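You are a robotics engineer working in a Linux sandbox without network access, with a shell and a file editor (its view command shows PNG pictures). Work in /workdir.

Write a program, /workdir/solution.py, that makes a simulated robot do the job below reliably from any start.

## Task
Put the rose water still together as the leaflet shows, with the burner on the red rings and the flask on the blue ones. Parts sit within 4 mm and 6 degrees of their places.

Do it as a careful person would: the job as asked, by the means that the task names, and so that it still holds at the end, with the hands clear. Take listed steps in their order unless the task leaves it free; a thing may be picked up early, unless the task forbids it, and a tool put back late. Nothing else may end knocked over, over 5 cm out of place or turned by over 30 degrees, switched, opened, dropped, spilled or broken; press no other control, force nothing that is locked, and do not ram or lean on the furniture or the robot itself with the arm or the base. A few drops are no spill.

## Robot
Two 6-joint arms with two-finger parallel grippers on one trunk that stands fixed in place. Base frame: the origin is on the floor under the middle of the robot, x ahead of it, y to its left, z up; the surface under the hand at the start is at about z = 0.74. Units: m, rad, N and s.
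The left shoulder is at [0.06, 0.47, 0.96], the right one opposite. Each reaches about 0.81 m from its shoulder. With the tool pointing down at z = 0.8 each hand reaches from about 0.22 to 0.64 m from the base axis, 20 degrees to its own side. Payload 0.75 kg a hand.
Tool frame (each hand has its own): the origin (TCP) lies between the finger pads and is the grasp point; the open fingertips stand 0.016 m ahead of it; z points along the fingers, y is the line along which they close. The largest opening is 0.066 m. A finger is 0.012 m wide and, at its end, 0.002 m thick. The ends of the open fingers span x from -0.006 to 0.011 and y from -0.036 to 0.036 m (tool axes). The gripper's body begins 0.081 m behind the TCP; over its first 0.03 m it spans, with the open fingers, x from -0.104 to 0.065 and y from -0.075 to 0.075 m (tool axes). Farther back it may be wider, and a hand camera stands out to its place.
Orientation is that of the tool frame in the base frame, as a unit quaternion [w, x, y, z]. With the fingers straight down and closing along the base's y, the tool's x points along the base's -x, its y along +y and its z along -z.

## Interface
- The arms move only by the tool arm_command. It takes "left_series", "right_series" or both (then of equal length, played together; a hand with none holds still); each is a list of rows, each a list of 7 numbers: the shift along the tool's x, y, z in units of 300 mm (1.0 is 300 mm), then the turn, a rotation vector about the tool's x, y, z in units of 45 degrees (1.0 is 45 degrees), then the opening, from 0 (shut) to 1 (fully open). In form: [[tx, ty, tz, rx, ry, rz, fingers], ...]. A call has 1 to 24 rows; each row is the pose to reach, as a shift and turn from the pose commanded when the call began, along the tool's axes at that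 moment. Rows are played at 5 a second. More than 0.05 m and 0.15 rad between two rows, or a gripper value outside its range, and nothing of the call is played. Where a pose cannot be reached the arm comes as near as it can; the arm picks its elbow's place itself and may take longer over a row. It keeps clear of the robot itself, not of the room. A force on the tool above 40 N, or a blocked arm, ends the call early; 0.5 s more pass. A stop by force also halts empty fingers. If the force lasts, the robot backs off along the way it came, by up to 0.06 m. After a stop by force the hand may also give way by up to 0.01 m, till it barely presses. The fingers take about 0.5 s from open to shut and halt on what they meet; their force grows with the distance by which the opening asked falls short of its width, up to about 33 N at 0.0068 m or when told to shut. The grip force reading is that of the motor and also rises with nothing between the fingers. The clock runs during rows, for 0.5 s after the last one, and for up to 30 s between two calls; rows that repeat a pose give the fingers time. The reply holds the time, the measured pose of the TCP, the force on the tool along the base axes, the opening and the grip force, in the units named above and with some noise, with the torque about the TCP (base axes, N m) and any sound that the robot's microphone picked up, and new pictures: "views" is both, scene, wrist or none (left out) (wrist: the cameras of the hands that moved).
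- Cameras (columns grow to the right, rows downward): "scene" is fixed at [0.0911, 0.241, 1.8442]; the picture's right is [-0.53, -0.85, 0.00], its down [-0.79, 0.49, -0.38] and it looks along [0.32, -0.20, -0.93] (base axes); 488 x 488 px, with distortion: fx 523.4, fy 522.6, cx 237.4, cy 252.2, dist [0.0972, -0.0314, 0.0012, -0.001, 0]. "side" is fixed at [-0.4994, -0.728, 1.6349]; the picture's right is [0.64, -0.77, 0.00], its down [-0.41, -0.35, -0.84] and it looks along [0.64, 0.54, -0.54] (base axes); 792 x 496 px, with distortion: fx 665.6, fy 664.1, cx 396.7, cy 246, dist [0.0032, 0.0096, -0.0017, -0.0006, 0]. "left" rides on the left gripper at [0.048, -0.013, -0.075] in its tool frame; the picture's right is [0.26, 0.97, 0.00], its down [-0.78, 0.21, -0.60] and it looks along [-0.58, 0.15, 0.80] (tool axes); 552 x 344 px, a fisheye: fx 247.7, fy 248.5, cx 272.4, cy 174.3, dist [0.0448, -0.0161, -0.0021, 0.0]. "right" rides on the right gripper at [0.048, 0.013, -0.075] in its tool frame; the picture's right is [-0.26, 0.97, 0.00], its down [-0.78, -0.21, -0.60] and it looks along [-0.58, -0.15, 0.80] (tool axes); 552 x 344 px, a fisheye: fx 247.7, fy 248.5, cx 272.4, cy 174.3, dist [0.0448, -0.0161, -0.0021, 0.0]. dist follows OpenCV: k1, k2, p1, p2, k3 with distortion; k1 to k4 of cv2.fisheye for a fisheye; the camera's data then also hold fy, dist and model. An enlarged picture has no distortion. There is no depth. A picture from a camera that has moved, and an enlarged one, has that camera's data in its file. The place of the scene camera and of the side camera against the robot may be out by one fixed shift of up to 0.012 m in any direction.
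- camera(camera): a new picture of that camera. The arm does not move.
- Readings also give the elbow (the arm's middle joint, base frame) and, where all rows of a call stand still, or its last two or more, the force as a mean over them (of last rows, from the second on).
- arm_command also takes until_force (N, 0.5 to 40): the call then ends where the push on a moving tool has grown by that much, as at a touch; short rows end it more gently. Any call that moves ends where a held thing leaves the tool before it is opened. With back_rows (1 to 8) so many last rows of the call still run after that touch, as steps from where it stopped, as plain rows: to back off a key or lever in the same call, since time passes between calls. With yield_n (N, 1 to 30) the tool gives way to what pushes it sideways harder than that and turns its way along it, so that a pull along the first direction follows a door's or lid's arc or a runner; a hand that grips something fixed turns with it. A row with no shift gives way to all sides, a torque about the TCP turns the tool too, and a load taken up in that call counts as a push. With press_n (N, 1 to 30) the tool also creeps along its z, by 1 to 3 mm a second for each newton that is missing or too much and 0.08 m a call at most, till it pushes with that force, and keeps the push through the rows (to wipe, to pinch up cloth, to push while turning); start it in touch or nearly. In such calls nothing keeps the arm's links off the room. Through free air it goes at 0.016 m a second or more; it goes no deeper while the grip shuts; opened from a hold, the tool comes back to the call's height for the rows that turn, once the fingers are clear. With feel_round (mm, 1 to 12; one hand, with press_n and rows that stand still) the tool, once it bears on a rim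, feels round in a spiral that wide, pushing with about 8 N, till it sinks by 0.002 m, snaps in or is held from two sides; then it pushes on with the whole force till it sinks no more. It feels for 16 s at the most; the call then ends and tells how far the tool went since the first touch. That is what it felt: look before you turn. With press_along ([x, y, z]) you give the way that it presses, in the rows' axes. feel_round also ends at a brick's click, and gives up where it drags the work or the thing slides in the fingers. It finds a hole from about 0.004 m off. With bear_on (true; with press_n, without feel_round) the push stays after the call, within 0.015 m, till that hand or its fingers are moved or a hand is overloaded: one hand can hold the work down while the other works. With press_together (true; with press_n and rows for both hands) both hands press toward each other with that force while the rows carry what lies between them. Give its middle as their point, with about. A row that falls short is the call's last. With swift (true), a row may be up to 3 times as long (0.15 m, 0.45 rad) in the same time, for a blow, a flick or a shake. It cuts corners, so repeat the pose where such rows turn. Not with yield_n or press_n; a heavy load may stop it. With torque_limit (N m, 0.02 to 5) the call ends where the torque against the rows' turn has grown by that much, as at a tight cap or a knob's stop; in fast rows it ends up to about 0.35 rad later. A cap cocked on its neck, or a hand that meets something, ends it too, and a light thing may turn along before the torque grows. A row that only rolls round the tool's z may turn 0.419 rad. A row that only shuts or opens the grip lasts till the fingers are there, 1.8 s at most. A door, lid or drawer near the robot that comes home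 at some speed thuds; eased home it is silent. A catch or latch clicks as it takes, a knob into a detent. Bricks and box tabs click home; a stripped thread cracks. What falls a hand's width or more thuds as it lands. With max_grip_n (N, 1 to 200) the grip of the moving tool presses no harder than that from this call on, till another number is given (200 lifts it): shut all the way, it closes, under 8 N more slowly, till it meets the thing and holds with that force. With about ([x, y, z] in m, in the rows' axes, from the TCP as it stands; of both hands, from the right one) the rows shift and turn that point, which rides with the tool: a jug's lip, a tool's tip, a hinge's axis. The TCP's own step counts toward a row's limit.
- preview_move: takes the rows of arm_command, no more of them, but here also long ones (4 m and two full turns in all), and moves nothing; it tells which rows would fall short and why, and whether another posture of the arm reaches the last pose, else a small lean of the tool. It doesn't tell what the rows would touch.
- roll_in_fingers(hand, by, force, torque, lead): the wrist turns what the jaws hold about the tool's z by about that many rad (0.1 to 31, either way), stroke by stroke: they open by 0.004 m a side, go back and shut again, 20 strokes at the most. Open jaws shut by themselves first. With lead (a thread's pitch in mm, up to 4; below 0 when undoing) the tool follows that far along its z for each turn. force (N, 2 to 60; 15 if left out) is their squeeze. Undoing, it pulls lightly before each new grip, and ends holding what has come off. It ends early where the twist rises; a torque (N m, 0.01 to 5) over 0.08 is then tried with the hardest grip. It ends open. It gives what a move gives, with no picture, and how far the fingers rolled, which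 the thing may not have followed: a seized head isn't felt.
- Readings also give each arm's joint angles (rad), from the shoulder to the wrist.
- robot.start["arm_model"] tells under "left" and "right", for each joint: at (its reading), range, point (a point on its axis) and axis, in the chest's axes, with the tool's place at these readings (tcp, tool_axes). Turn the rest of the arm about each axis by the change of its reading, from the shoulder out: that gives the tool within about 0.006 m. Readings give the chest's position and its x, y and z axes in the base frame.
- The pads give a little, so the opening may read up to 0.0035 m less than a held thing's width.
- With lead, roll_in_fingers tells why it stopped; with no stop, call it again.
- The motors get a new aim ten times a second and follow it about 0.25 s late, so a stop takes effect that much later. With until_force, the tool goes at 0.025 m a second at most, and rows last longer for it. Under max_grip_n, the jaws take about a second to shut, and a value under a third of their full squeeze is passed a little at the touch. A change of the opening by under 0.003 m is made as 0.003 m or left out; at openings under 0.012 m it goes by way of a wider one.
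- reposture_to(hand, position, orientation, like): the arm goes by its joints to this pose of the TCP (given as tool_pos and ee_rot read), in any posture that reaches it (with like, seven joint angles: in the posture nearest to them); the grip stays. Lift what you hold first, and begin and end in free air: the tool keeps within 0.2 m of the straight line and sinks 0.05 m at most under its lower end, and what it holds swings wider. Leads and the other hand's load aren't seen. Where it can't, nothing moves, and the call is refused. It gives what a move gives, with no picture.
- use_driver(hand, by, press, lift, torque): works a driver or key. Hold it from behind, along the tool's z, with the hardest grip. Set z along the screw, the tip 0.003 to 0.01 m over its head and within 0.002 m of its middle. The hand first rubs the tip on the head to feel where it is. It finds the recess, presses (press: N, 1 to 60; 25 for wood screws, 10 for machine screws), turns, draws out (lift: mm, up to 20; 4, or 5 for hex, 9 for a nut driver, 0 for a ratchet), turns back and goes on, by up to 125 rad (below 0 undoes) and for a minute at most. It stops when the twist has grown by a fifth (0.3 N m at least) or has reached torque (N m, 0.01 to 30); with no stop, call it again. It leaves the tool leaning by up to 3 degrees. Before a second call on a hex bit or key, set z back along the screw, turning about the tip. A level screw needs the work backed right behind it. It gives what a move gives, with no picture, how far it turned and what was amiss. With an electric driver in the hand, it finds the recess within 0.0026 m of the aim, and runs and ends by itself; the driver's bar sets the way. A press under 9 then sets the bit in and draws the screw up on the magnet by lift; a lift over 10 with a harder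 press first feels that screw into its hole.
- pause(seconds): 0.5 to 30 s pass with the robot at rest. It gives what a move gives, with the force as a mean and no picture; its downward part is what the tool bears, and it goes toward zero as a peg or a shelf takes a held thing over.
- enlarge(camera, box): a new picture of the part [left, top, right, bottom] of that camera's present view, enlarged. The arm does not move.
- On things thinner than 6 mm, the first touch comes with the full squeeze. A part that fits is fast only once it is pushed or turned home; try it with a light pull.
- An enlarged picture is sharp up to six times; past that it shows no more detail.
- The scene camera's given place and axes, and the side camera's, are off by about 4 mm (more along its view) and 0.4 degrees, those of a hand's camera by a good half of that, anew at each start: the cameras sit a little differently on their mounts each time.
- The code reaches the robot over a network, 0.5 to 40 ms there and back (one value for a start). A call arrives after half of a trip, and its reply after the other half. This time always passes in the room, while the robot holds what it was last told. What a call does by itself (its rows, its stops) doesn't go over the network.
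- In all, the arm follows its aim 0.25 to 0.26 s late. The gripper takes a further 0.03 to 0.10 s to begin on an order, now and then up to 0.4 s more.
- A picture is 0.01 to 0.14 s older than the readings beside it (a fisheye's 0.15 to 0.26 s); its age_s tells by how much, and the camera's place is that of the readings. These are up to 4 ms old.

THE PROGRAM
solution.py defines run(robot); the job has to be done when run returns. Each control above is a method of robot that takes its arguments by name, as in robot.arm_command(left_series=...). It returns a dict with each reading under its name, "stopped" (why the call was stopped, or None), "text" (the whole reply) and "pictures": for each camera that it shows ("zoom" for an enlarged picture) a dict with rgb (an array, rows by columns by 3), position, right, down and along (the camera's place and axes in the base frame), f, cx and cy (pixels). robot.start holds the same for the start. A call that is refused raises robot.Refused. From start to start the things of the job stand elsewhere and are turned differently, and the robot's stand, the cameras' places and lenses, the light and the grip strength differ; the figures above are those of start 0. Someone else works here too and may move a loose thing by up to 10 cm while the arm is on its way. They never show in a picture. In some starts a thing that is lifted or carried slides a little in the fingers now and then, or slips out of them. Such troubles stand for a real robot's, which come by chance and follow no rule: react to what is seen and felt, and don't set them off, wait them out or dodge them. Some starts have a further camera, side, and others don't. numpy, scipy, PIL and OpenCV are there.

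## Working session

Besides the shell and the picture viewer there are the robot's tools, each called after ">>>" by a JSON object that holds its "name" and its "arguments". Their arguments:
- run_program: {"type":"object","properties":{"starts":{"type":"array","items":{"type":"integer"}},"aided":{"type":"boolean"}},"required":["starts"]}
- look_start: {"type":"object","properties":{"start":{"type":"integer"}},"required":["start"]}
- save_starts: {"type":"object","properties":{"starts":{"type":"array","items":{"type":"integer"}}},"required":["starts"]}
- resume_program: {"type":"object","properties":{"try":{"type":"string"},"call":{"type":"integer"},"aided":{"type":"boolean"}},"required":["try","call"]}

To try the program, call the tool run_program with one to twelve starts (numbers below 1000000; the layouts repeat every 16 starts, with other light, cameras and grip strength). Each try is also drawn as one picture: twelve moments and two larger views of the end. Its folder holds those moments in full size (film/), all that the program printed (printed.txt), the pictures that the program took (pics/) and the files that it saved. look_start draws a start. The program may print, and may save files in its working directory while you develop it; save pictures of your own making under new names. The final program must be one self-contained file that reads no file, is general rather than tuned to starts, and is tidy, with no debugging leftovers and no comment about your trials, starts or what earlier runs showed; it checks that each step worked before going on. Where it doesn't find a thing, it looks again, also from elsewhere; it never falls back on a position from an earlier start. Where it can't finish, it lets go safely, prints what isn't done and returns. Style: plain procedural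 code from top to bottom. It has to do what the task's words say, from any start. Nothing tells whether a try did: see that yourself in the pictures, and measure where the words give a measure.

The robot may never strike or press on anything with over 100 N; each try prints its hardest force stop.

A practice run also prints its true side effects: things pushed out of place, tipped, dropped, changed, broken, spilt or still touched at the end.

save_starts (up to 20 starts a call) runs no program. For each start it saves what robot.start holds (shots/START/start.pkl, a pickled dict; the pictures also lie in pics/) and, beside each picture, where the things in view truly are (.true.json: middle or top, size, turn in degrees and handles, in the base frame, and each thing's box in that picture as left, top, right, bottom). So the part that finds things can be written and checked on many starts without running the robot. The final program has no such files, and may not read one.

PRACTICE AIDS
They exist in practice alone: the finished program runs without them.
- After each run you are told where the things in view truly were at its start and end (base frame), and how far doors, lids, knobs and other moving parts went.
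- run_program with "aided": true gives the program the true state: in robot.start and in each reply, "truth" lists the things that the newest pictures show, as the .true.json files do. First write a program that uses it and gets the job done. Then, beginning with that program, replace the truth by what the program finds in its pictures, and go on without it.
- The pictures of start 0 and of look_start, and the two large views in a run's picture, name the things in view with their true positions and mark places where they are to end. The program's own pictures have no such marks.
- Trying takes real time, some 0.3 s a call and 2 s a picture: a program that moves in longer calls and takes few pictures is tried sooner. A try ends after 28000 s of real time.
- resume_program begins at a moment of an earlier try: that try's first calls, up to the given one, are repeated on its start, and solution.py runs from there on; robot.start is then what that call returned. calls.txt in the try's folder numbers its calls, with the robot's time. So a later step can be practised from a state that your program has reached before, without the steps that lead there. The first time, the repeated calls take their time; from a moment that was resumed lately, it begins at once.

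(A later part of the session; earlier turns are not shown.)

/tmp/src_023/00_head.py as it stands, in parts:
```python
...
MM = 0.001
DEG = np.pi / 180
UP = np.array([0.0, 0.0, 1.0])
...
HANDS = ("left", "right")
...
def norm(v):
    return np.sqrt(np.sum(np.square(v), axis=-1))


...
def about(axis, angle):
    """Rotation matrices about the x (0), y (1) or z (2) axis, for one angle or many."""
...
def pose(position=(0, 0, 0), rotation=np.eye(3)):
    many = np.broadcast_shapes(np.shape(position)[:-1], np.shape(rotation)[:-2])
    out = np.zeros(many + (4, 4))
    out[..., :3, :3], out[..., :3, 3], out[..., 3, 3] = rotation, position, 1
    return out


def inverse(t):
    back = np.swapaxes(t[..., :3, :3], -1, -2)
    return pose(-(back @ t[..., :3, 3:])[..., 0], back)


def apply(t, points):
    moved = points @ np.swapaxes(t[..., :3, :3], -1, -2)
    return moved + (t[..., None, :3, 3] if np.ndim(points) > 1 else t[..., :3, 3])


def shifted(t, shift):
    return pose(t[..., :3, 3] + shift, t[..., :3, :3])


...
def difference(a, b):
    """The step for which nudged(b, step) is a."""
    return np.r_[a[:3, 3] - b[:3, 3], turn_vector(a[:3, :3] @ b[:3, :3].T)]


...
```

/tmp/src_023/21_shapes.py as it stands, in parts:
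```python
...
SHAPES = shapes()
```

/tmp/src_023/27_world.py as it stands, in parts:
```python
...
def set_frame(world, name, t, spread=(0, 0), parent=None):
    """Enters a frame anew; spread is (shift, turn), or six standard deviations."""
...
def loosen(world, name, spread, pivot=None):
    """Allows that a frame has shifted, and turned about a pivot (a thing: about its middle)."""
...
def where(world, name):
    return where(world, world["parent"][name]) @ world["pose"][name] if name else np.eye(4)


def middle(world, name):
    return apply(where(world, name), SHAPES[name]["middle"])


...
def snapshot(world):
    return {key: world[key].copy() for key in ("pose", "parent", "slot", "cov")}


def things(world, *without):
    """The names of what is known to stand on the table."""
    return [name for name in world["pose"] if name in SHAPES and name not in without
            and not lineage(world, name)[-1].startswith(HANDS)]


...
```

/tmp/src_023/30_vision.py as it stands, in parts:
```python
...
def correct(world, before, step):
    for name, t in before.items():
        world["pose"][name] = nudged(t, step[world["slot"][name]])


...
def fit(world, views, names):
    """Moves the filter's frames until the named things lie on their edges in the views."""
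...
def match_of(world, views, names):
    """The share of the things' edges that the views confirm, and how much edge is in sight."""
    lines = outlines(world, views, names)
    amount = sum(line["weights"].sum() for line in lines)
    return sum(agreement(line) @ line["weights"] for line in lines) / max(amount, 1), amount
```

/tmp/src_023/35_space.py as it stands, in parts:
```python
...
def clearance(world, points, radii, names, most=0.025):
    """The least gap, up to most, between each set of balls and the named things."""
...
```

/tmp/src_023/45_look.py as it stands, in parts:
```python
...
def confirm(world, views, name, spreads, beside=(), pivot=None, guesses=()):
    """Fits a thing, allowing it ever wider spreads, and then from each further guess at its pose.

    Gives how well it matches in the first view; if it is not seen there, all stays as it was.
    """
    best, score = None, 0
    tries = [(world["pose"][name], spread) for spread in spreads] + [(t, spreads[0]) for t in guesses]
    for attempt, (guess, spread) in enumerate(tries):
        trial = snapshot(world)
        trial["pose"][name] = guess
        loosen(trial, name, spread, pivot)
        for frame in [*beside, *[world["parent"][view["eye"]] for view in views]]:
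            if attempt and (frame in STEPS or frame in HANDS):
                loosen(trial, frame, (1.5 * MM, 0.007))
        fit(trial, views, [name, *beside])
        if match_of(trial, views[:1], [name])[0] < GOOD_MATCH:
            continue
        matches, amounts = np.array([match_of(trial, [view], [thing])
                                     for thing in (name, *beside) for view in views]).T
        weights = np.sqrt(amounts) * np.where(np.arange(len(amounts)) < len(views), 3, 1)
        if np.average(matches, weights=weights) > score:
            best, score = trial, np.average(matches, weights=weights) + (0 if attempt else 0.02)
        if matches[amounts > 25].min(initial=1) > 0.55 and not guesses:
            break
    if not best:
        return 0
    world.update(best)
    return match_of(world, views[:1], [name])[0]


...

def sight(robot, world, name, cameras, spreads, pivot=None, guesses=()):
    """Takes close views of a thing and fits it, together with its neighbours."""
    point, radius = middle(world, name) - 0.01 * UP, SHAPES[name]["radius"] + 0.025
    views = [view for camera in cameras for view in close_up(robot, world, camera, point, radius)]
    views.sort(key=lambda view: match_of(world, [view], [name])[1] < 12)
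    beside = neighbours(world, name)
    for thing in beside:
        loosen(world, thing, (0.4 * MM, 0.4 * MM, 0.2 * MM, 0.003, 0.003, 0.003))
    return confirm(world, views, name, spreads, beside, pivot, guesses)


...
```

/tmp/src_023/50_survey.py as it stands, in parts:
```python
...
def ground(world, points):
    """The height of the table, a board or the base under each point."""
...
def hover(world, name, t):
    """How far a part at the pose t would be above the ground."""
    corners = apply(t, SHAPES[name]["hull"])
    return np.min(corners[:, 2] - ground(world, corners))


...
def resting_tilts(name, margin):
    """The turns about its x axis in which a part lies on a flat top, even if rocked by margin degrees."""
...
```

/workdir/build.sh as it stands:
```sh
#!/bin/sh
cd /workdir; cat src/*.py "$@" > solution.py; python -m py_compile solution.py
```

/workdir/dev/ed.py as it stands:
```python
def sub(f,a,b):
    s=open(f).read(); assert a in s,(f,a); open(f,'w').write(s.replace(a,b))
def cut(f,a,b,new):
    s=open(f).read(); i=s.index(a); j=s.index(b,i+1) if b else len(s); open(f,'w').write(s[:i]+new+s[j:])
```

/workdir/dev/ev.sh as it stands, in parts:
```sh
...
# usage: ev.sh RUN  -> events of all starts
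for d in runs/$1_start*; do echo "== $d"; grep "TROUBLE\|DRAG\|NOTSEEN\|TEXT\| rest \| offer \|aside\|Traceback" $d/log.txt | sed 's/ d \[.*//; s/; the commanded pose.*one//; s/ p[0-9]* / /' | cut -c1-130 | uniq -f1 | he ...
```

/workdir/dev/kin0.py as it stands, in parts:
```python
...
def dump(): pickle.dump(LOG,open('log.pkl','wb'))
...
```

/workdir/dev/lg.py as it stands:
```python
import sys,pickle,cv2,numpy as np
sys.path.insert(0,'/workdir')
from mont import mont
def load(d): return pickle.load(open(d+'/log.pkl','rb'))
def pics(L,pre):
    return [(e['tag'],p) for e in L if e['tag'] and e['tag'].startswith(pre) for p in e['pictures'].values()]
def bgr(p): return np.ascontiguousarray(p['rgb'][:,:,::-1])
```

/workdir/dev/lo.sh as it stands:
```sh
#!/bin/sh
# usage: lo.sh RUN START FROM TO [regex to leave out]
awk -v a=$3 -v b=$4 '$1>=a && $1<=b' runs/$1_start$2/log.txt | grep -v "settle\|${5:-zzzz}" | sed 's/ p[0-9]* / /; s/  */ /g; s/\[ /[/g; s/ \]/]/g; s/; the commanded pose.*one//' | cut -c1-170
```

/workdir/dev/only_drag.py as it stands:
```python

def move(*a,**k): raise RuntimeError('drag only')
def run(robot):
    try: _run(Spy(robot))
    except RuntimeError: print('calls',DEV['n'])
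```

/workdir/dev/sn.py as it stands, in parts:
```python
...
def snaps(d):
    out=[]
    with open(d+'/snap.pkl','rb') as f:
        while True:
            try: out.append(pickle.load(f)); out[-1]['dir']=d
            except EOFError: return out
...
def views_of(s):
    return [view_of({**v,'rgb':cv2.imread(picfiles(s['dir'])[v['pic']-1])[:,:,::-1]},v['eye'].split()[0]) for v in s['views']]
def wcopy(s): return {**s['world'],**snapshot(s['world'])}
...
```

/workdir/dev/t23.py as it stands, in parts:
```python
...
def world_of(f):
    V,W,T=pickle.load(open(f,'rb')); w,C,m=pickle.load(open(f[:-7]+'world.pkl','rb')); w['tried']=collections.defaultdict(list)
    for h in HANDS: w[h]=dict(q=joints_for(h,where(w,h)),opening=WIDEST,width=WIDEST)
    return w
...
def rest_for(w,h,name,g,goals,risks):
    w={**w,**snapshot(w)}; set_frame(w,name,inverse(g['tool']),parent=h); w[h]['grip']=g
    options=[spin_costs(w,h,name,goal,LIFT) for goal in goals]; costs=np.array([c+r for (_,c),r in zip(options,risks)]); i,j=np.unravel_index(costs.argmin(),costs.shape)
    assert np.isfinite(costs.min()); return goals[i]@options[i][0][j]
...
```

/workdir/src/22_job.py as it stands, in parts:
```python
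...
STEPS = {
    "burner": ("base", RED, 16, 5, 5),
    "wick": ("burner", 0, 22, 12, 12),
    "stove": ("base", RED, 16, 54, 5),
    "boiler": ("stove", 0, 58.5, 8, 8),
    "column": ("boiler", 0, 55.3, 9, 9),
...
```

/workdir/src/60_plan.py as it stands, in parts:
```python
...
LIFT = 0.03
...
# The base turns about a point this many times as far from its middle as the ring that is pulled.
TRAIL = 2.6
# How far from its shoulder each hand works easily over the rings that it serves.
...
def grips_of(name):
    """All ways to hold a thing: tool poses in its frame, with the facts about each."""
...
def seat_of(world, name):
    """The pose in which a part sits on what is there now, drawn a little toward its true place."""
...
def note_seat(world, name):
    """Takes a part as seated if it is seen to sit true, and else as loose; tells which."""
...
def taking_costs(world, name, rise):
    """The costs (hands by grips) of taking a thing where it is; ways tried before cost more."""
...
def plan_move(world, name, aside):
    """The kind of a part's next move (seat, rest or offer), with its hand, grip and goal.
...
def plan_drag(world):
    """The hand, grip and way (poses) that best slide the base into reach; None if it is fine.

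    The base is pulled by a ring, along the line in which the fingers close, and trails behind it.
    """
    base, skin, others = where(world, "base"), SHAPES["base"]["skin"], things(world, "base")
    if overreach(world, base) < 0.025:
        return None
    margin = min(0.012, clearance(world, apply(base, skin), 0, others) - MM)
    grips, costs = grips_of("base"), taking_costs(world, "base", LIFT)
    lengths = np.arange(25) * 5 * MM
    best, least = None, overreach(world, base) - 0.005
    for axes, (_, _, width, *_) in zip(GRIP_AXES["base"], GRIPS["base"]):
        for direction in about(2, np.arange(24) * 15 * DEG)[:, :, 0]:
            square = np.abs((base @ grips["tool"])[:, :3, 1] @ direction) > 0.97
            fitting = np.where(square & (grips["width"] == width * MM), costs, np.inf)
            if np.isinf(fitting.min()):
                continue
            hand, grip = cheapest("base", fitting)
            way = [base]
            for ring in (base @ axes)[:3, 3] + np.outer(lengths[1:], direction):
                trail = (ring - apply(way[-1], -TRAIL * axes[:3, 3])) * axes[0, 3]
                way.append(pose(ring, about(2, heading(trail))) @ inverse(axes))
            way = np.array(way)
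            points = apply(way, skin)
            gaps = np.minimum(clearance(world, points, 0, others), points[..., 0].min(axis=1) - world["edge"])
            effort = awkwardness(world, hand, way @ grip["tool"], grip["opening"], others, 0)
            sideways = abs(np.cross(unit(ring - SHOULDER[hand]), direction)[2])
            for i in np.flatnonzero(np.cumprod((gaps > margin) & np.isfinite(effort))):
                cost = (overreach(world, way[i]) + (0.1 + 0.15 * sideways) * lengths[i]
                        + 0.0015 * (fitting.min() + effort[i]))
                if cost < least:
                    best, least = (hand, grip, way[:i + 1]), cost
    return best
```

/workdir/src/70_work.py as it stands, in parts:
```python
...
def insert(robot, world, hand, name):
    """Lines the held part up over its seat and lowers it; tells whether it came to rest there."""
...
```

>>> {"name": "run_program", "arguments": {"starts": [10,13,3,0,14,2], "aided": true}}

```text
start 10: the program ran to its end; ended at 163 s after 103 calls; force stops 0; side effects: none; picture: runs/024_start10/film.png
truly, at the start (base frame, m): still base middle [0.536, 0.052, 0.751], turned 28.0 degrees; spirit burner middle [0.424, 0.261, 0.767], turned -92.0 degrees; wick holder middle [0.494, 0.44, 0.765], turned 88.0 degrees; stove ring middle [0.398, 0.42, 0.783], turned 33.0 degrees; copper boiler middle [0.634, 0.398, 0.782], turned 155.0 degrees; brass column middle [0.508, 0.345, 0.776], turned -92.0 degrees; petal basket middle [0.519, 0.254, 0.777], turned -92.0 degrees; onion dome middle [0.624, 0.249, 0.779], turned -53.0 degrees; blue flask middle [0.415, -0.146, 0.775], turned 155.0 degrees; small funnel middle [0.438, -0.237, 0.769], turned -90.0 degrees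; tripod middle [0.662, -0.371, 0.795], turned 100.0 degrees; cooling bucket middle [0.543, -0.17, 0.785], turned -90.0 degrees; cooling coil middle [0.512, -0.325, 0.801], turned 6.0 degrees; swan neck pipe middle [0.65, -0.219, 0.797], turned -90.0 degrees; thermometer middle [0.387, -0.334, 0.754], turned -121.0 degrees; cooler board middle [0.538, -0.262, 0.771], turned -90.0 degrees
truly, at the end (base frame, m): still base middle [0.47, -0.043, 0.751], turned 18.0 degrees; spirit burner middle [0.424, 0.261, 0.767], turned -92.0 degrees; wick holder middle [0.494, 0.44, 0.765], turned 88.0 degrees; stove ring middle [0.398, 0.42, 0.783], turned 33.0 degrees; copper boiler middle [0.634, 0.398, 0.782], turned 155.0 degrees; brass column middle [0.508, 0.345, 0.776], turned -92.0 degrees; petal basket middle [0.519, 0.254, 0.777], turned -92.0 degrees; onion dome middle [0.624, 0.249, 0.779], turned -53.0 degrees; blue flask middle [0.41, -0.159, 0.775], turned 157.0 degrees; small funnel middle [0.436, -0.249, 0.769], turned -88.0 degrees; tripod middle [0.665, -0.374, 0.795], turned 102.0 degrees; cooling bucket middle [0.538, -0.178, 0.785], turned -88.0 degrees; cooling coil middle [0.514, -0.334, 0.801], turned 8.0 degrees; swan neck pipe middle [0.647, -0.222, 0.797], turned -88.0 degrees; thermometer middle [0.389, -0.343, 0.754], turned -128.0 degrees; boiler board middle [0.533, 0.349, 0.752], turned -92.0 degrees
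calls 103

start 13: the program ran to its end; ended at 111 s after 70 calls; force stops 0; side effects: none; picture: runs/024_start13/film.png
truly, at the start (base frame, m): still base middle [0.522, 0.039, 0.751], turned 74.0 degrees; spirit burner middle [0.382, 0.25, 0.765], turned -117.0 degrees; wick holder middle [0.66, 0.3, 0.765], turned 1.0 degrees; stove ring middle [0.38, 0.376, 0.781], turned -78.0 degrees; copper boiler middle [0.577, 0.439, 0.782], turned 78.0 degrees; brass column middle [0.513, 0.333, 0.776], turned -90.0 degrees; petal basket middle [0.472, 0.255, 0.777], turned 139.0 degrees; onion dome middle [0.6, 0.263, 0.779], turned 96.0 degrees; blue flask middle [0.39, -0.159, 0.775], turned -124.0 degrees; small funnel middle [0.4, -0.225, 0.767], turned -70.0 degrees; tripod middle [0.449, -0.4, 0.795], turned 123.0 degrees; cooling bucket middle [0.56, -0.189, 0.785], turned -25.0 degrees; cooling coil middle [0.572, -0.311, 0.801], turned -41.0 degrees; swan neck pipe middle [0.643, -0.238, 0.797], turned -92.0 degrees; thermometer middle [0.407, -0.301, 0.764], turned -109.0 degrees; boiler board middle [0.538, 0.338, 0.752], turned -90.0 degrees
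truly, at the end (base frame, m): still base middle [0.439, 0.027, 0.751], turned 106.0 degrees; spirit burner middle [0.382, 0.25, 0.765], turned -117.0 degrees; wick holder middle [0.66, 0.3, 0.765], turned 1.0 degrees; stove ring middle [0.38, 0.376, 0.781], turned -78.0 degrees; copper boiler middle [0.577, 0.439, 0.782], turned 78.0 degrees; brass column middle [0.513, 0.333, 0.776], turned -90.0 degrees; petal basket middle [0.472, 0.255, 0.777], turned 139.0 degrees; onion dome middle [0.6, 0.263, 0.779], turned 96.0 degrees; blue flask middle [0.39, -0.159, 0.775], turned -124.0 degrees; small funnel middle [0.4, -0.225, 0.767], turned -70.0 degrees; tripod middle [0.449, -0.4, 0.795], turned 123.0 degrees; cooling bucket middle [0.56, -0.189, 0.785], turned -25.0 degrees; cooling coil middle [0.572, -0.311, 0.801], turned -41.0 degrees; swan neck pipe middle [0.643, -0.238, 0.797], turned -92.0 degrees; thermometer middle [0.407, -0.301, 0.764], turned -109.0 degrees; boiler board middle [0.538, 0.338, 0.752], turned -90.0 degrees
calls 70

start 3: the program ran to its end; ended at 105 s after 66 calls; force stops 0; side effects: none; picture: runs/024_start3/film.png
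truly, at the start (base frame, m): still base middle [0.539, 0.042, 0.751], turned -91.0 degrees; spirit burner middle [0.384, 0.254, 0.767], turned -91.0 degrees; wick holder middle [0.33, 0.247, 0.755], turned -7.0 degrees; stove ring middle [0.402, 0.466, 0.783], turned -151.0 degrees; copper boiler middle [0.559, 0.476, 0.782], turned 140.0 degrees; brass column middle [0.574, 0.361, 0.776], turned 6.0 degrees; petal basket middle [0.462, 0.321, 0.777], turned -174.0 degrees; onion dome middle [0.579, 0.277, 0.779], turned -91.0 degrees; blue flask middle [0.361, -0.155, 0.775], turned -11.0 degrees; small funnel middle [0.335, -0.237, 0.757], turned 133.0 degrees; tripod middle [0.476, -0.278, 0.795], turned -10.0 degrees; cooling bucket middle [0.366, -0.058, 0.775], turned -148.0 degrees; cooling coil middle [0.384, -0.476, 0.771], turned 1.0 degrees; swan neck pipe middle [0.6, -0.219, 0.797], turned -90.0 degrees; thermometer middle [0.706, -0.314, 0.755], turned 33.0 degrees; boiler board middle [0.491, 0.344, 0.752], turned -91.0 degrees
truly, at the end (base frame, m): still base middle [0.467, 0.038, 0.751], turned -77.0 degrees; spirit burner middle [0.384, 0.254, 0.767], turned -91.0 degrees; wick holder middle [0.33, 0.247, 0.755], turned -7.0 degrees; stove ring middle [0.402, 0.466, 0.783], turned -151.0 degrees; copper boiler middle [0.559, 0.476, 0.782], turned 140.0 degrees; brass column middle [0.574, 0.361, 0.776], turned 6.0 degrees; petal basket middle [0.462, 0.321, 0.777], turned -174.0 degrees; onion dome middle [0.579, 0.277, 0.779], turned -91.0 degrees; blue flask middle [0.361, -0.155, 0.775], turned -11.0 degrees; small funnel middle [0.335, -0.237, 0.757], turned 133.0 degrees; tripod middle [0.476, -0.278, 0.795], turned -10.0 degrees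; cooling bucket middle [0.366, -0.058, 0.775], turned -148.0 degrees; cooling coil middle [0.384, -0.476, 0.771], turned 1.0 degrees; swan neck pipe middle [0.6, -0.219, 0.797], turned -90.0 degrees; thermometer middle [0.706, -0.314, 0.755], turned 33.0 degrees; boiler board middle [0.491, 0.344, 0.752], turned -91.0 degrees
calls 66

start 0: the program ran to its end; ended at 102 s after 63 calls; force stops 0; side effects: none; picture: runs/024_start0/film.png
truly, at the start (base frame, m): still base middle [0.508, 0.036, 0.751], turned -95.0 degrees; spirit burner middle [0.321, 0.233, 0.767], turned -4.0 degrees; wick holder middle [0.47, 0.335, 0.765], turned -95.0 degrees; stove ring middle [0.313, 0.414, 0.783], turned -113.0 degrees; copper boiler middle [0.513, 0.41, 0.782], turned -90.0 degrees; brass column middle [0.413, 0.333, 0.776], turned -90.0 degrees; petal basket middle [0.428, 0.243, 0.777], turned -90.0 degrees; onion dome middle [0.571, 0.293, 0.779], turned -173.0 degrees; blue flask middle [0.443, -0.179, 0.775], turned 60.0 degrees; small funnel middle [0.362, -0.099, 0.757], turned -170.0 degrees; tripod middle [0.575, -0.382, 0.792], turned 119.0 degrees; cooling bucket middle [0.307, -0.023, 0.775], turned -171.0 degrees; cooling coil middle [0.402, -0.351, 0.801], turned -171.0 degrees; swan neck pipe middle [0.55, -0.219, 0.797], turned -90.0 degrees; thermometer middle [0.289, -0.384, 0.763], turned 165.0 degrees; cooler board middle [0.438, -0.262, 0.771], turned -90.0 degrees
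truly, at the end (base frame, m): still base middle [0.454, 0.031, 0.751], turned -87.0 degrees; spirit burner middle [0.321, 0.233, 0.767], turned -4.0 degrees; wick holder middle [0.47, 0.335, 0.765], turned -95.0 degrees; stove ring middle [0.313, 0.414, 0.783], turned -113.0 degrees; copper boiler middle [0.513, 0.41, 0.782], turned -90.0 degrees; brass column middle [0.413, 0.333, 0.776], turned -90.0 degrees; petal basket middle [0.428, 0.243, 0.777], turned -90.0 degrees; onion dome middle [0.571, 0.293, 0.779], turned -173.0 degrees; blue flask middle [0.443, -0.179, 0.775], turned 60.0 degrees; small funnel middle [0.362, -0.099, 0.757], turned -170.0 degrees; tripod middle [0.575, -0.382, 0.792], turned 119.0 degrees; cooling bucket middle [0.307, -0.023, 0.775], turned -171.0 degrees; cooling coil middle [0.402, -0.351, 0.801], turned -171.0 degrees; swan neck pipe middle [0.55, -0.219, 0.797], turned -90.0 degrees; thermometer middle [0.289, -0.384, 0.763], turned 165.0 degrees; boiler board middle [0.438, 0.338, 0.752], turned -90.0 degrees
calls 63

start 14: the program ran to its end; ended at 103 s after 54 calls; force stops 0; side effects: none; picture: runs/024_start14/film.png
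truly, at the start (base frame, m): still base middle [0.455, 0.098, 0.751], turned 176.0 degrees; spirit burner middle [0.325, 0.262, 0.767], turned 30.0 degrees; wick holder middle [0.464, 0.298, 0.765], turned -21.0 degrees; stove ring middle [0.294, 0.421, 0.783], turned 45.0 degrees; copper boiler middle [0.604, 0.44, 0.778], turned 120.0 degrees; brass column middle [0.406, 0.46, 0.776], turned -130.0 degrees; petal basket middle [0.468, 0.364, 0.777], turned 97.0 degrees; onion dome middle [0.464, 0.232, 0.779], turned -123.0 degrees; blue flask middle [0.436, -0.169, 0.775], turned -122.0 degrees; small funnel middle [0.33, -0.214, 0.767], turned -24.0 degrees; tripod middle [0.53, -0.368, 0.795], turned -160.0 degrees; cooling bucket middle [0.335, -0.051, 0.775], turned -168.0 degrees; cooling coil middle [0.454, -0.257, 0.801], turned 167.0 degrees; swan neck pipe middle [0.543, -0.22, 0.797], turned -87.0 degrees; thermometer middle [0.282, -0.334, 0.754], turned -62.0 degrees; boiler board middle [0.438, 0.338, 0.752], turned -90.0 degrees
truly, at the end (base frame, m): still base middle [0.443, 0.079, 0.751], turned 169.0 degrees; spirit burner middle [0.325, 0.262, 0.767], turned 30.0 degrees; wick holder middle [0.464, 0.298, 0.765], turned -21.0 degrees; stove ring middle [0.294, 0.421, 0.783], turned 45.0 degrees; copper boiler middle [0.604, 0.44, 0.778], turned 120.0 degrees; brass column middle [0.406, 0.46, 0.776], turned -130.0 degrees; petal basket middle [0.468, 0.364, 0.777], turned 97.0 degrees; onion dome middle [0.464, 0.232, 0.779], turned -123.0 degrees; blue flask middle [0.436, -0.169, 0.775], turned -122.0 degrees; small funnel middle [0.33, -0.214, 0.767], turned -24.0 degrees; tripod middle [0.53, -0.368, 0.795], turned -160.0 degrees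; cooling bucket middle [0.335, -0.051, 0.775], turned -168.0 degrees; cooling coil middle [0.454, -0.257, 0.801], turned 167.0 degrees; swan neck pipe middle [0.543, -0.22, 0.797], turned -87.0 degrees; thermometer middle [0.282, -0.334, 0.754], turned -62.0 degrees; boiler board middle [0.438, 0.338, 0.752], turned -90.0 degrees
calls 54

start 2: the program ran to its end; ended at 46 s after 19 calls; force stops 0; side effects: none; picture: runs/024_start2/film.png
truly, at the start (base frame, m): still base middle [0.451, -0.023, 0.751], turned -173.0 degrees; spirit burner middle [0.338, 0.235, 0.767], turned 25.0 degrees; wick holder middle [0.404, 0.487, 0.755], turned -137.0 degrees; stove ring middle [0.316, 0.463, 0.781], turned 74.0 degrees; copper boiler middle [0.545, 0.484, 0.781], turned 152.0 degrees; brass column middle [0.413, 0.333, 0.776], turned -90.0 degrees; petal basket middle [0.44, 0.255, 0.777], turned -179.0 degrees; onion dome middle [0.526, 0.307, 0.779], turned -166.0 degrees; blue flask middle [0.308, -0.162, 0.775], turned 18.0 degrees; small funnel middle [0.359, -0.242, 0.767], turned 47.0 degrees; tripod middle [0.5, -0.382, 0.795], turned 97.0 degrees; cooling bucket middle [0.443, -0.17, 0.785], turned -90.0 degrees; cooling coil middle [0.516, -0.248, 0.781], turned -78.0 degrees; swan neck pipe middle [0.55, -0.219, 0.797], turned -90.0 degrees; thermometer middle [0.308, -0.356, 0.764], turned 130.0 degrees; cooler board middle [0.438, -0.262, 0.771], turned -90.0 degrees
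truly, at the end (base frame, m): still base middle [0.451, -0.023, 0.751], turned -173.0 degrees; spirit burner middle [0.338, 0.235, 0.767], turned 25.0 degrees; wick holder middle [0.404, 0.487, 0.755], turned -137.0 degrees; stove ring middle [0.316, 0.463, 0.781], turned 74.0 degrees; copper boiler middle [0.545, 0.484, 0.781], turned 152.0 degrees; brass column middle [0.413, 0.333, 0.776], turned -90.0 degrees; petal basket middle [0.44, 0.255, 0.777], turned -179.0 degrees; onion dome middle [0.526, 0.307, 0.779], turned -166.0 degrees; blue flask middle [0.308, -0.162, 0.775], turned 18.0 degrees; small funnel middle [0.359, -0.242, 0.767], turned 47.0 degrees; tripod middle [0.5, -0.382, 0.795], turned 97.0 degrees; cooling bucket middle [0.443, -0.17, 0.785], turned -90.0 degrees; cooling coil middle [0.516, -0.248, 0.781], turned -78.0 degrees; swan neck pipe middle [0.55, -0.219, 0.797], turned -90.0 degrees; thermometer middle [0.308, -0.356, 0.764], turned 130.0 degrees; boiler board middle [0.438, 0.338, 0.752], turned -90.0 degrees
calls 19
```

```bash
cd /workdir && for s in 10 13 0; do echo == $s; grep "DRAG\|pull\|TEXT\|dragged" runs/024_start$s/log.txt | sed 's/ p[0-9]* / /; s/  */ /g; s/\[ /[/g; s/\.[0-9]\b//g' | cut -c1-130; done
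```

```text
== 10
20 DRAG left 0.048 [-39 -68 0. 0. 0. -195]
30 pull [595 95 774] lead [-23 3. -17 -11 -3 17] F [-12, 15, 9] w 47
31 pull [592. 83 775] lead [-42 0 -13 -15 2 1. ] F [-7, 17, 7] w 47
32 pull [580 64 775] lead [-48 -2 -5 -22 -3 -5] F [-8, 19, 6] w 47
33 pull [569. 47 775] lead [-50 -0 -9 -23 1. -6] F [-8, 22, 10] w 47
34 pull [559 33 775] lead [-50 -0 -6 -23 -5 1] F [-6, 20, 6] w 47
35 pull [558 29 775] lead [-53 -1 -1 -27 -8 1] F [6, 11, 7] w 47
36 pull [557 29 775] lead [-0 -29 -7 4 -4 -5. ] F [-9, 7, -3] w 47
39 dragged [544. 44 808]
63 DRAG left 0.048 [-19 -34 0. 0. -0. -99]
73 pull [559 28 775] lead [-21 -0 -10 -7 -9 3] F [-10, 16, 10] w 47
74 pull [558 21 776] lead [-47 2 -16 -22 -3 8] F [-7, 20, 9] w 47
75 pull [549 5 776] lead [-57 0 -12 -29 -2 6] F [-1, 18, 4] w 48
76 pull [537 -7 776] lead [-46 -5 -1. -17 -3 -9. ] F [8, 6, 7] w 47
77 pull [537. -7 775] lead [0 -29 -8 -3. -1 5. ] F [8, -8, 2] w 47
80 dragged [519. 9 805]
== 13
23 DRAG left 0.048 [-121 -0 0. -0. -0. 492. ]
33 pull [525 102 776] lead [-12 -46 8 -4 0 -2] F [20, -8, -4] w 47
34 pull [510 105 776] lead [-26 -44 8 -7 2 -2] F [19, -5, -5] w 47
35 pull [491 104 776] lead [-32 -41 6. -10 -2 1] F [18, -2, -5] w 47
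36 pull [472 100 776] lead [-30 -37 -0 -17. 4 9] F [17, -3, -4] w 47
37 pull [456 98 775] lead [-29 -38 3 -13 -0 -0] F [16, -4, -4] w 47
38 pull [440 96 775] lead [-27 -42 13 -9 -11 -14] F [16, -4, -3] w 47
39 pull [422 96 775] lead [-21 -40 9 -7 -11 -14] F [14, -4, -4] w 47
40 pull [407 95 775] lead [-17 -39 6. 8 -0 -30] F [13, -7, -4] w 47
41 pull [407 95 775] lead [0 -22 -7 -2. -1 1. ] F [-1, 3, -2] w 47
44 dragged [397 107 810]
== 0
22 DRAG left 0.055 [-65 -0 0. 0. 0. 268]
31 pull [504 97 776] lead [-16 -44. 3 -1 8. 18] F [21, -12, -5] w 55
32 pull [488 99 776] lead [-29 -45 10. -4 3 11] F [19, -5, -4] w 55
33 pull [467 97 775] lead [-30 -41 5 -10 -1 18] F [19, -5, -3] w 55
34 pull [451 94 775] lead [-34 -41 8 -8 -5 7] F [17, -4, -4] w 54
35 pull [444 93 775] lead [-31 -39 5 -11 -4 16] F [17, -4, -2] w 54
36 pull [444 93 775] lead [-0 -24 -7 -0. -1 0. ] F [-0, 0, -5] w 54
39 dragged [439 104 812. ]
```

```bash
cd /workdir && python - <<'E'
import sys; sys.path.insert(0,'dev')
from ed import *
f='src/60_plan.py'
sub(f,'''    margin = min(0.012, clearance(world, apply(base, skin), 0, others) - MM)
    grips, costs = grips_of("base"), taking_costs(world, "base", LIFT)
    lengths = np.arange(25) * 5 * MM
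''','''    grips, costs = grips_of("base"), taking_costs(world, "base", LIFT)
    lengths = np.arange(25) * 5 * MM
    margins = np.clip(0.3 * lengths, -1, 0.018) - MM
''')
sub(f,'(gaps > margin) & np.isfinite(effort)','(gaps > margins) & np.isfinite(effort)')
sub(f,'np.clip(0.3 * lengths, -1, 0.018) - MM','np.minimum(0.3 * lengths - 2 * MM, 0.016)')
sub(f,'TRAIL = 2.6','TRAIL = 3.5')
E
dev/lo.sh 023 10 134 146; python dev/sn.py 4 380 23:10:139,142
```

```text
134 see stove l0.60/225 d [-0.2 -0.2 -0.1] [-0.1 -0. -0.] hands 0.2 0.0 err [2.5 7.8 1.8] tilt 0/0
135 glide [0.7 0. -0.4] F [1.5, 0.6, 5.4]
137 width 2.8 of 3 32.6
137 lift left stove
138 glide [0. 1. -1.5] F [2.0, -0.1, -9.0]
139 see stove l0.74/211 d [-0.8 1.1 0.8] [-0.6 -0.4 0.2] hands 0.3 0.0 err [2.5 9.1 1.8] tilt 1/0
139 insert left stove
142 NOTSEEN stove l0.74/211 r0.26/191 d [0. 0. 0.] [0. 0. 0.] hands 0.0 0.0 off [-0.2 2. 66.7] 0.1 err [4.8 7.5 3.5] tilt 0/1
142 TROUBLE in check_hold the stove is not seen in the fingers
142 free_hand left
144 see stove l0.73/210 d [-0. -0. 0.3] [-0.1 0.2 0.] hands 0.9 2.0 err [4.4 8.6 3.4] tilt 0/1
144 lift left stove
145 glide [0.1 0.5 -5.3] F [0.5, -1.6, -7.9]
146 see stove l0.73/210 d [0.1 0. -0.2] [-0.1 0. 0.] hands 0.3 0.1 err [4.2 8.7 4.2] tilt 1/2
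146 set_down left stove
```

View /workdir/v/a.png

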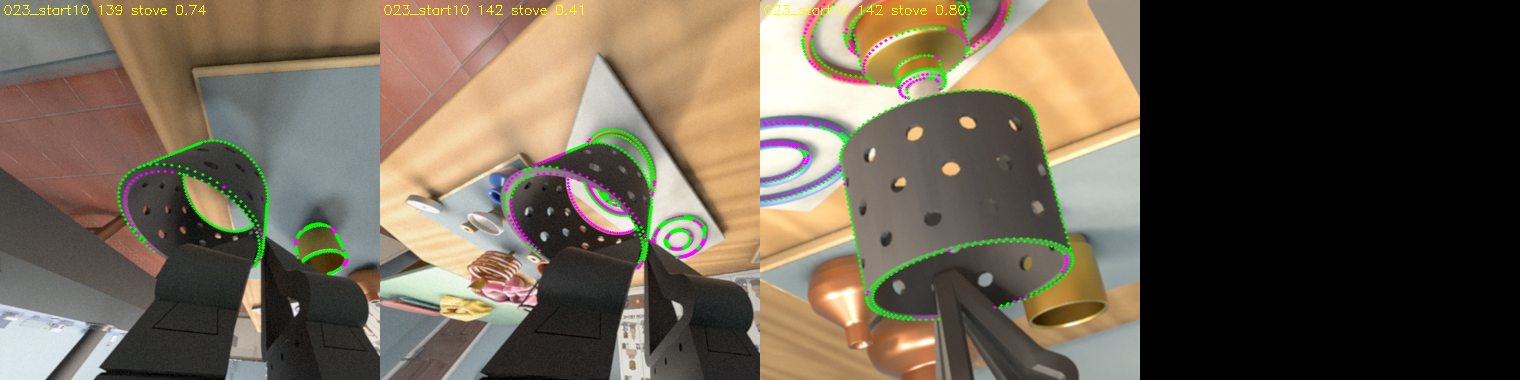

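```bash
cd /workdir && cat > dev/t30.py <<'E'
from sn import *
import vz
S=[s for s in snaps('runs/023_start10') if s['kind']=='confirm' and s['n']==142][0]; V=views_of(S)
print(S['beside'])
for sp in (0,1):
  for lo in ((0,0),(1.5*MM,.007),(3*MM,.012),(5*MM,.02)):
    for lb in (0,1):
        w=wcopy(S); loosen(w,'stove',S['spreads'][sp],S['pivot'])
        for f in [*HANDS]+[b for b in S['beside'] if b in STEPS or lb]: loosen(w,f,lo)
        b=[where(w,h) for h in (*HANDS,'base')]
        fit(w,V,['stove',*S['beside']])
        print(sp,lo,lb,[' '.join('%.2f'%match_of(w,[v],[k])[0] for v in V) for k in ['stove',*S['beside']]],[difference(where(w,h),t)[:3]*1e3 for h,t in zip((*HANDS,'base'),b)],(where(w,'stove')-seat_of(w,'stove'))[:3,3]*1e3)
E
python dev/t30.py; dev/lo.sh 023 10 84 130 glide | grep -v "^[0-9]* [a-z_]* left\|GRASP\|width" | cut -c1-150 | head -40
```

```text
['wick', 'burner', 'base']
0 (0, 0) 0 ['0.41 0.80', '0.69 0.61', '0.63 0.74', '0.58 0.48'] [array([-0.75,  0.05, -0.7 ]), array([ 1.98, -0.79,  0.5 ]), array([-0.21,  0.2 ,  0.  ])] [-0.36  3.24 63.22]
0 (0, 0) 1 ['0.41 0.80', '0.69 0.61', '0.63 0.74', '0.58 0.48'] [array([-0.75,  0.05, -0.7 ]), array([ 1.98, -0.79,  0.5 ]), array([-0.21,  0.2 ,  0.  ])] [-0.36  3.24 63.22]
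0 (0.0015, 0.007) 0 ['0.58 0.83', '0.73 0.62', '0.65 0.74', '0.57 0.48'] [array([-0.24, -0.24, -1.74]), array([ 2.41, -0.87,  2.11]), array([-0.25,  0.27,  0.  ])] [-0.39  3.01 63.59]
0 (0.0015, 0.007) 1 ['0.60 0.82', '0.75 0.62', '0.63 0.73', '0.59 0.47'] [array([-1.51,  0.05, -2.17]), array([ 3.42, -0.72,  2.76]), array([-1.38,  0.31,  0.  ])] [-0.53  3.07 63.43]
0 (0.003, 0.012) 0 ['0.64 0.83', '0.76 0.63', '0.66 0.75', '0.65 0.66'] [array([ 0.56,  0.58, -2.51]), array([-3.06,  4.01,  7.65]), array([-0.03, -0.  ,  0.  ])] [-0.32  3.32 63.4 ]
0 (0.003, 0.012) 1 ['0.47 0.83', '0.51 0.57', '0.54 0.76', '0.63 0.66'] [array([ 0.97, -0.65, -1.52]), array([-1.26,  2.15,  7.22]), array([ 0.68, -1.72,  0.  ])] [-0.31  3.67 63.02]
0 (0.005, 0.02) 0 ['0.68 0.84', '0.80 0.22', '0.69 0.63', '0.55 0.49'] [array([ 0.19, -1.2 , -1.19]), array([ 2.96, -2.29,  1.73]), array([-0.05,  0.07,  0.  ])] [-0.28  2.37 64.19]
0 (0.005, 0.02) 1 ['0.63 0.79', '0.00 0.63', '0.75 0.63', '0.66 0.66'] [array([ 1.27, -0.74, -2.4 ]), array([-1.82,  2.  ,  8.78]), array([ 0.74, -1.38,  0.  ])] [-0.46  3.41 63.55]
1 (0, 0) 0 ['0.40 0.77', '0.68 0.62', '0.63 0.74', '0.60 0.48'] [array([-0.93, -0.  , -0.13]), array([ 1.82, -0.55,  0.22]), array([-0.11,  0.21,  0.  ])] [-0.37  3.13 63.17]
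1 (0, 0) 1 ['0.40 0.77', '0.68 0.62', '0.63 0.74', '0.60 0.48'] [array([-0.93, -0.  , -0.13]), array([ 1.82, -0.55,  0.22]), array([-0.11,  0.21,  0.  ])] [-0.37  3.13 63.17]
1 (0.0015, 0.007) 0 ['0.40 0.81', '0.65 0.61', '0.51 0.65', '0.59 0.46'] [array([-0.5 , -0.04, -0.16]), array([ 2.71, -1.06,  1.57]), array([-0.26,  0.23,  0.  ])] [-0.44  3.04 63.4 ]
1 (0.0015, 0.007) 1 ['0.45 0.72', '0.70 0.61', '0.65 0.75', '0.65 0.50'] [array([-1.21, -0.33,  0.5 ]), array([ 1.38, -0.2 ,  0.33]), array([0.03, 0.42, 0.  ])] [-0.68  2.39 63.47]
1 (0.003, 0.012) 0 ['0.44 0.66', '0.71 0.63', '0.64 0.76', '0.67 0.66'] [array([ 0.6 ,  1.89, -1.46]), array([-3.16,  3.54,  6.51]), array([-0.04, -0.05,  0.  ])] [-0.31  3.52 62.35]
1 (0.003, 0.012) 1 ['0.66 0.80', '0.74 0.61', '0.67 0.74', '0.57 0.49'] [array([-0.82, -0.48, -0.75]), array([ 1.35, -0.72,  0.71]), array([-0.35,  1.1 ,  0.  ])] [-0.6   1.99 64.12]
1 (0.005, 0.02) 0 ['0.62 0.79', '0.58 0.48', '0.88 0.56', '0.66 0.66'] [array([ 0.55,  0.91, -2.29]), array([-4.27,  4.13,  9.03]), array([-0.01, -0.  ,  0.  ])] [-0.42  3.44 63.57]
1 (0.005, 0.02) 1 ['0.44 0.69', '0.44 0.60', '0.55 0.73', '0.56 0.48'] [array([-1.64, -2.18,  2.99]), array([  4.31,  -5.32, -10.75]), array([-2.63,  7.55,  0.  ])] [ 0.17 -4.17 63.1 ]
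85 see base r0.45/386 l0.59/331 d [-0. -1. 0.] [0. 0. -1.1] hands 0.6 2.5 err [4.4 7.7 -0.3] tilt 0/0
88 see burner l0.63/95 r0.63/79 d [-0.4 0.1 0.9] [0.2 0.3 -0.1] hands 1.2 1.8 off [0.6 -0.5 9.4] 1.1 err [3.7 7.9 0.3] tilt 1/1
92 see burner l0.58/95 r0.63/57 d [-0.1 0. -0.1] [0. -0.3 -0.] hands 0.1 0.3 off [0.2 -0.3 0.9] 0.2 err [4.2 7.9 0.9] tilt 0/0
97 see burner l0.59/105 r0.65/77 d [0.1 -0.1 -0.] [-0.2 -0.1 0.] hands 0.4 0.4 off [0.3 -0.7 0.9] 0.5 err [4.4 7.8 0.9] tilt 0/0
97 DONE burner err [4.4 7.8 0.9] tilt 0/0 lost real 329 cpu 56
97 PLAN wick left w14 lean 21 
102 see wick l0.79/65 d [-0.4 0.5 -0.4] [0.3 2.5 -0.] hands 0.0 0.0 err [2.6 7.4 1.9] tilt 0/0
104 see wick l0.79/61 d [-0.1 0.2 -0.1] [-0.1 0.1 -0.] hands 0.1 0.0 err [2.4 7.5 1.8] tilt 0/0
109 see wick l0.69/53 d [-0.2 0.9 0.] [-1. -0.6 0.4] hands 0.2 0.0 err [2.4 7.9 1.6] tilt 1/1
113 see wick l0.65/52 r0.68/48 d [-0.5 0.2 1.3] [0.1 0.4 -0.] hands 3.2 0.4 off [1.5 1.2 23.4] 0.8 err [4.7 8.4 0.4] tilt 1/1
115 see burner r0.69/77 l0.70/111 d [-0.1 -0.1 0.] [-0. 0.1 -0.] hands 0.3 0.1 off [0.4 -0.5 0.5] 0.5 err [4.7 7.9 0.5] tilt 0/0
118 see wick l0.64/53 r0.64/49 d [0. 0. 0.1] [-0.1 0.2 0.] hands 0.2 0.2 off [0.1 0.2 19.] 0.4 err [4.8 7.5 0.1] tilt 0/1
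123 see wick l0.58/44 r0.64/37 d [0.1 -0. -0.] [-0.1 0.5 0.] hands 0.2 0.3 off [-0.2 0.2 -0.1] 0.8 err [4.4 7.3 0.] tilt 1/0
128 see wick l0.72/55 r0.60/52 d [-0.5 -0.5 0.3] [-0.2 -0.8 -0.] hands 0.5 0.4 off [-0.5 -0.3 0.3] 0.6 err [4.9 7.9 0.3] tilt 1/0
128 DONE wick err [4.9 7.9 0.3] tilt 1/0 lost real 384 cpu 62
128 PLAN stove left w3 lean 15 
```

```bash
cd /workdir && cat > dev/t31.py <<'E'
from sn import *
def sc(w,V,s):
    m,a=np.array([match_of(w,[v],[k]) for k in (s['name'],*s['beside']) for v in V]).T
    wt=np.sqrt(a)*np.where(np.arange(len(a))<len(V),3,1); return np.average(m,weights=wt),m[a>25].min(initial=1)
def one(d):
    out=[];last=-9
    for s in snaps(d):
        if s['kind']!='confirm' or len(s['views'])<2 or s['pivot'] is None: continue
        if s['n']-last<14: continue
        last=s['n']; V=views_of(s); names=[s['name'],*s['beside']]; row=[]
        for sp,lo,seq in ((0,0,0),(1,1,0),(0,2,0),(0,2,1),(1,2,1),(0,3,1)):
            w=wcopy(s); loosen(w,s['name'],s['spreads'][sp],s['pivot'])
            for f in HANDS: loosen(w,f,np.multiply(lo,(1.5*MM,.007)))
            for f in s['beside']:
                if f in STEPS and lo: loosen(w,f,(1.5*MM,.007))
            for vs in ([[v] for v in V] if seq else [V]): fit(w,vs,names)
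            row.append([*sc(w,V,s),*((where(w,s['name'])-seat_of(w,s['name']))[:3,3]*1e3),max(norm((inverse(where(w,'base'))@where(w,h)-inverse(where(s['world'],'base'))@where(s['world'],h))[:3,3])*1e3 for h in HANDS)])
        out.append((d,s['n'],s['name'],np.array(row)))
    return out
import multiprocessing as mp
R=sum(mp.Pool(2).map(one,sorted(glob.glob('runs/023_*')),1),[]); pickle.dump(R,open('/tmp/t31.pkl','wb'))
A=np.array([r[3] for r in R]); np.set_printoptions(precision=3)
print(len(A),'mean score',A[:,:,0].mean(0),'min>.55',(A[:,:,1]>.55).mean(0))
print('gain>.03',(A[:,:,0]-A[:,:1,0]>.03).sum(0),'loss>.03',(A[:,:,0]-A[:,:1,0]<-.03).sum(0))
np.set_printoptions(precision=2)
for d,n,k,r in R:
    b=r[:,0].argmax()
    if r[b,0]-r[0,0]>.04: print(d[9:],n,k,r[:,0],'doff',r[b,2:5]-r[0,2:5],'hand %.1f'%r[b,5])
E
time python dev/t31.py
```

```text
110 mean score [0.682 0.69  0.699 0.692 0.688 0.691] min>.55 [0.564 0.636 0.709 0.609 0.609 0.655]
gain>.03 [ 0 16 22 22 18 22] loss>.03 [ 0  6  3 10 13 15]
start1 36 burner [0.55 0.56 0.66 0.62 0.56 0.58] doff [ 0.09  0.39 -0.82] hand 6.1
start1 281 flask [0.55 0.6  0.69 0.66 0.65 0.66] doff [-0.06  1.78 -1.2 ] hand 4.1
start10 83 burner [0.55 0.6  0.61 0.58 0.62 0.59] doff [ 1.76 -0.3  -3.73] hand 6.1
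start10 113 wick [0.58 0.63 0.61 0.62 0.6  0.62] doff [ 0.05  0.1  -0.09] hand 3.3
start10 142 stove [0.6  0.59 0.68 0.68 0.64 0.7 ] doff [0.11 0.2  0.58] hand 10.8
start10 224 boiler [0.6  0.65 0.64 0.63 0.56 0.56] doff [ 0.19  0.5  -0.13] hand 1.8
start10 346 flask [0.56 0.56 0.62 0.49 0.62 0.63] doff [ 0.84  0.06 -1.67] hand 5.0
start10 410 funnel [0.53 0.59 0.61 0.6  0.6  0.6 ] doff [-0.09 -1.22  0.17] hand 5.3
start10 468 tripod [0.73 0.78 0.78 0.78 0.77 0.78] doff [ 0.19 -0.67 -1.98] hand 1.9
start13 161 burner [0.6  0.63 0.64 0.67 0.66 0.67] doff [ 0.02  0.14 -0.44] hand 8.2
start13 317 column [0.62 0.66 0.68 0.67 0.66 0.67] doff [-0.05 -0.38 -0.75] hand 2.9
start13 377 dome [0.73 0.72 0.73 0.73 0.72 0.77] doff [-0.02 -0.73  0.3 ] hand 1.6
start13 446 funnel [0.62 0.65 0.67 0.68 0.67 0.68] doff [ 0.02 -0.02 -0.22] hand 5.3
start13 477 tripod [0.77 0.8  0.81 0.82 0.82 0.82] doff [-0.09  0.32  0.3 ] hand 3.8
start2 276 flask [0.53 0.62 0.61 0.63 0.6  0.63] doff [ 0.62  2.14 -3.62] hand 5.3
start2 335 tripod [0.74 0.79 0.83 0.82 0.81 0.84] doff [-0.23 -0.44 -0.13] hand 3.7
start3 349 flask [0.62 0.67 0.61 0.65 0.64 0.65] doff [ 0.57 -0.41 -0.51] hand 3.1
start4 67 burner [0.58 0.6  0.65 0.61 0.62 0.58] doff [-0.16 -0.03 -0.15] hand 8.8
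start4 305 flask [0.62 0.65 0.62 0.69 0.67 0.68] doff [-0.7  -0.26 -0.16] hand 4.6
start4 336 funnel [0.56 0.6  0.62 0.62 0.63 0.63] doff [ 0.1  -0.07 -0.56] hand 3.4
start4 367 tripod [0.78 0.82 0.84 0.84 0.84 0.84] doff [ 0.28 -0.28  0.5 ] hand 3.6
start5 95 stove [0.72 0.75 0.78 0.77 0.78 0.78] doff [-0.25  0.72  0.42] hand 9.5
start5 159 column [0.69 0.71 0.72 0.72 0.72 0.73] doff [-0.1  -0.05  0.09] hand 1.8
real	2m38.445s
user	4m0.960s
sys	0m2.290s
```

```bash
cd /workdir && python - <<'E'
import sys; sys.path.insert(0,'dev')
from ed import *
f='src/45_look.py'
sub(f,'''    """Fits a thing, allowing it ever wider spreads, and then from each further guess at its pose.

    Gives how well it matches in the first view; if it is not seen there, all stays as it was.
    """
    best, score = None, 0
    tries = [(world["pose"][name], spread) for spread in spreads] + [(t, spreads[0]) for t in guesses]
    for attempt, (guess, spread) in enumerate(tries):
        trial = snapshot(world)
        trial["pose"][name] = guess
        loosen(trial, name, spread, pivot)
        for frame in [*beside, *[world["parent"][view["eye"]] for view in views]]:
            if attempt and (frame in STEPS or frame in HANDS):
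                loosen(trial, frame, (1.5 * MM, 0.007))
''','''    """Fits a thing: as it is, with freer cameras, with wider spreads, and from further guesses.

    Gives how well it matches in the first view; if it is not seen there, all stays as it was.
    """
    best, score = None, 0
    tries = [(world["pose"][name], spread) for spread in (spreads[0], *spreads)]
    for attempt, (guess, spread) in enumerate(tries + [(t, spreads[0]) for t in guesses]):
        trial = snapshot(world)
        trial["pose"][name] = guess
        loosen(trial, name, spread, pivot)
        for frame in [*beside, *[world["parent"][view["eye"]] for view in views]]:
            if attempt == 1 and frame in HANDS:
                loosen(trial, frame, (3 * MM, 0.014))
            elif attempt and (frame in STEPS or frame in HANDS):
                loosen(trial, frame, (1.5 * MM, 0.007))
''')
sub(f,'''    return confirm(world, views, name, spreads, beside, pivot, guesses)
''','''    match = confirm(world, views, name, spreads, beside, pivot, guesses)
    if match and name in STEPS and not world["parent"][name]:
        note_ground(world, name)
    return match
''')
sub(f,'def sight(','''def note_ground(world, name):
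    """Tells the filter that a loose part touches the ground, if it is seen to be that near it."""
    t, cov, slot = where(world, name), world["cov"], world["slot"][name]
    corners = apply(t, SHAPES[name]["hull"])
    heights = corners[:, 2] - ground(world, corners)
    if abs(heights.min()) < 5 * MM:
        low = heights < heights.min() + 2 * MM
        rates = np.r_[UP, np.cross(corners[low].mean(axis=0) - t[:3, 3], UP)]
        gain = cov[:, slot] @ rates / (rates @ cov[np.ix_(slot, slot)] @ rates + (1.5 * MM) ** 2)
        correct(world, dict(world["pose"]), -gain * (heights.min() + 0.3 * MM))
        world["cov"] = cov - np.outer(gain, rates @ cov[slot])


def sight(''')
E
cat > dev/mc.py <<'E'
from t23 import *
def chain_ok(w,name):
    o=''
    for k in range(4):
        if not np.isfinite(taking_costs(w,name,LIFT).min()): return o+'T'
        try: kind,h,g,goal=plan_move(w,name,False)
        except Trouble as e: return o+('R' if 'room' in str(e) else 'O')
        if kind=='seat': return o+'+'
        o+=kind[0]
        if kind=='offer': return o+'+'
        set_frame(w,name,rest_for(w,h,name,g,*goal))
    return o+'L'
def one(f):
    w=world_of(f); L=int(f.split('start')[1].split('/')[0])%16; rng=np.random.default_rng(L); out=[]
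    d=plan_drag(w)
    if d: w['pose']['base']=d[2][-1]
    for name in STEPS:
        for tilt in resting_tilts(name,3):
            rng=np.random.default_rng([L,len(name),int(abs(tilt)*100)])
            if NAMES and name not in NAMES: continue
            for _ in range(200):
                a,b=middle(w,name),seat_of(w,name)[:3,3]; p=a+(b-a)*rng.random()**2+rng.normal(size=3)*.03
                t=pose(p,about(2,rng.random()*6.28)@about(0,tilt))@pose(-SHAPES[name]['middle']); t=shifted(t,-hover(w,name,t)*UP)
                c=apply(t,SHAPES[name]['hull'])
                if np.ptp(ground(w,c))==0 and c[:,0].min()>w['edge'] and clearance(w,apply(t,SHAPES[name]['skin'])+2*MM*UP,0,things(w,name))>MM: break
            v={**w,**snapshot(w)}; set_frame(v,name,t); t0=time.time(); r=chain_ok(v,name); v={**w,**snapshot(w)}; set_frame(v,name,t)
            out.append((name,round(tilt/DEG),L,r,time.time()-t0,v))
        set_frame(w,name,seat_of(w,name)); note_seat(w,name)
    return out
if __name__=='__main__':
    import multiprocessing as mp
    NAMES=sys.argv[1:]
    R=sum(mp.Pool(2).map(one,sorted(glob.glob("runs/02[01]*/top.pkl")),1),[]); pickle.dump(R,open('/tmp/mc%s.pkl'%''.join(NAMES[:1]),'wb'))
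    D=collections.defaultdict(list)
    for r in R: D[r[:2]].append(r)
    for k,v in D.items(): print(*k,' '.join(r[3] for r in v),'t%.0f'%np.mean([r[4] for r in v]))
E
nohup python dev/mc.py > /tmp/mc.txt 2>&1 &
./build.sh dev/hooks.py
```

```text
(no output)
```

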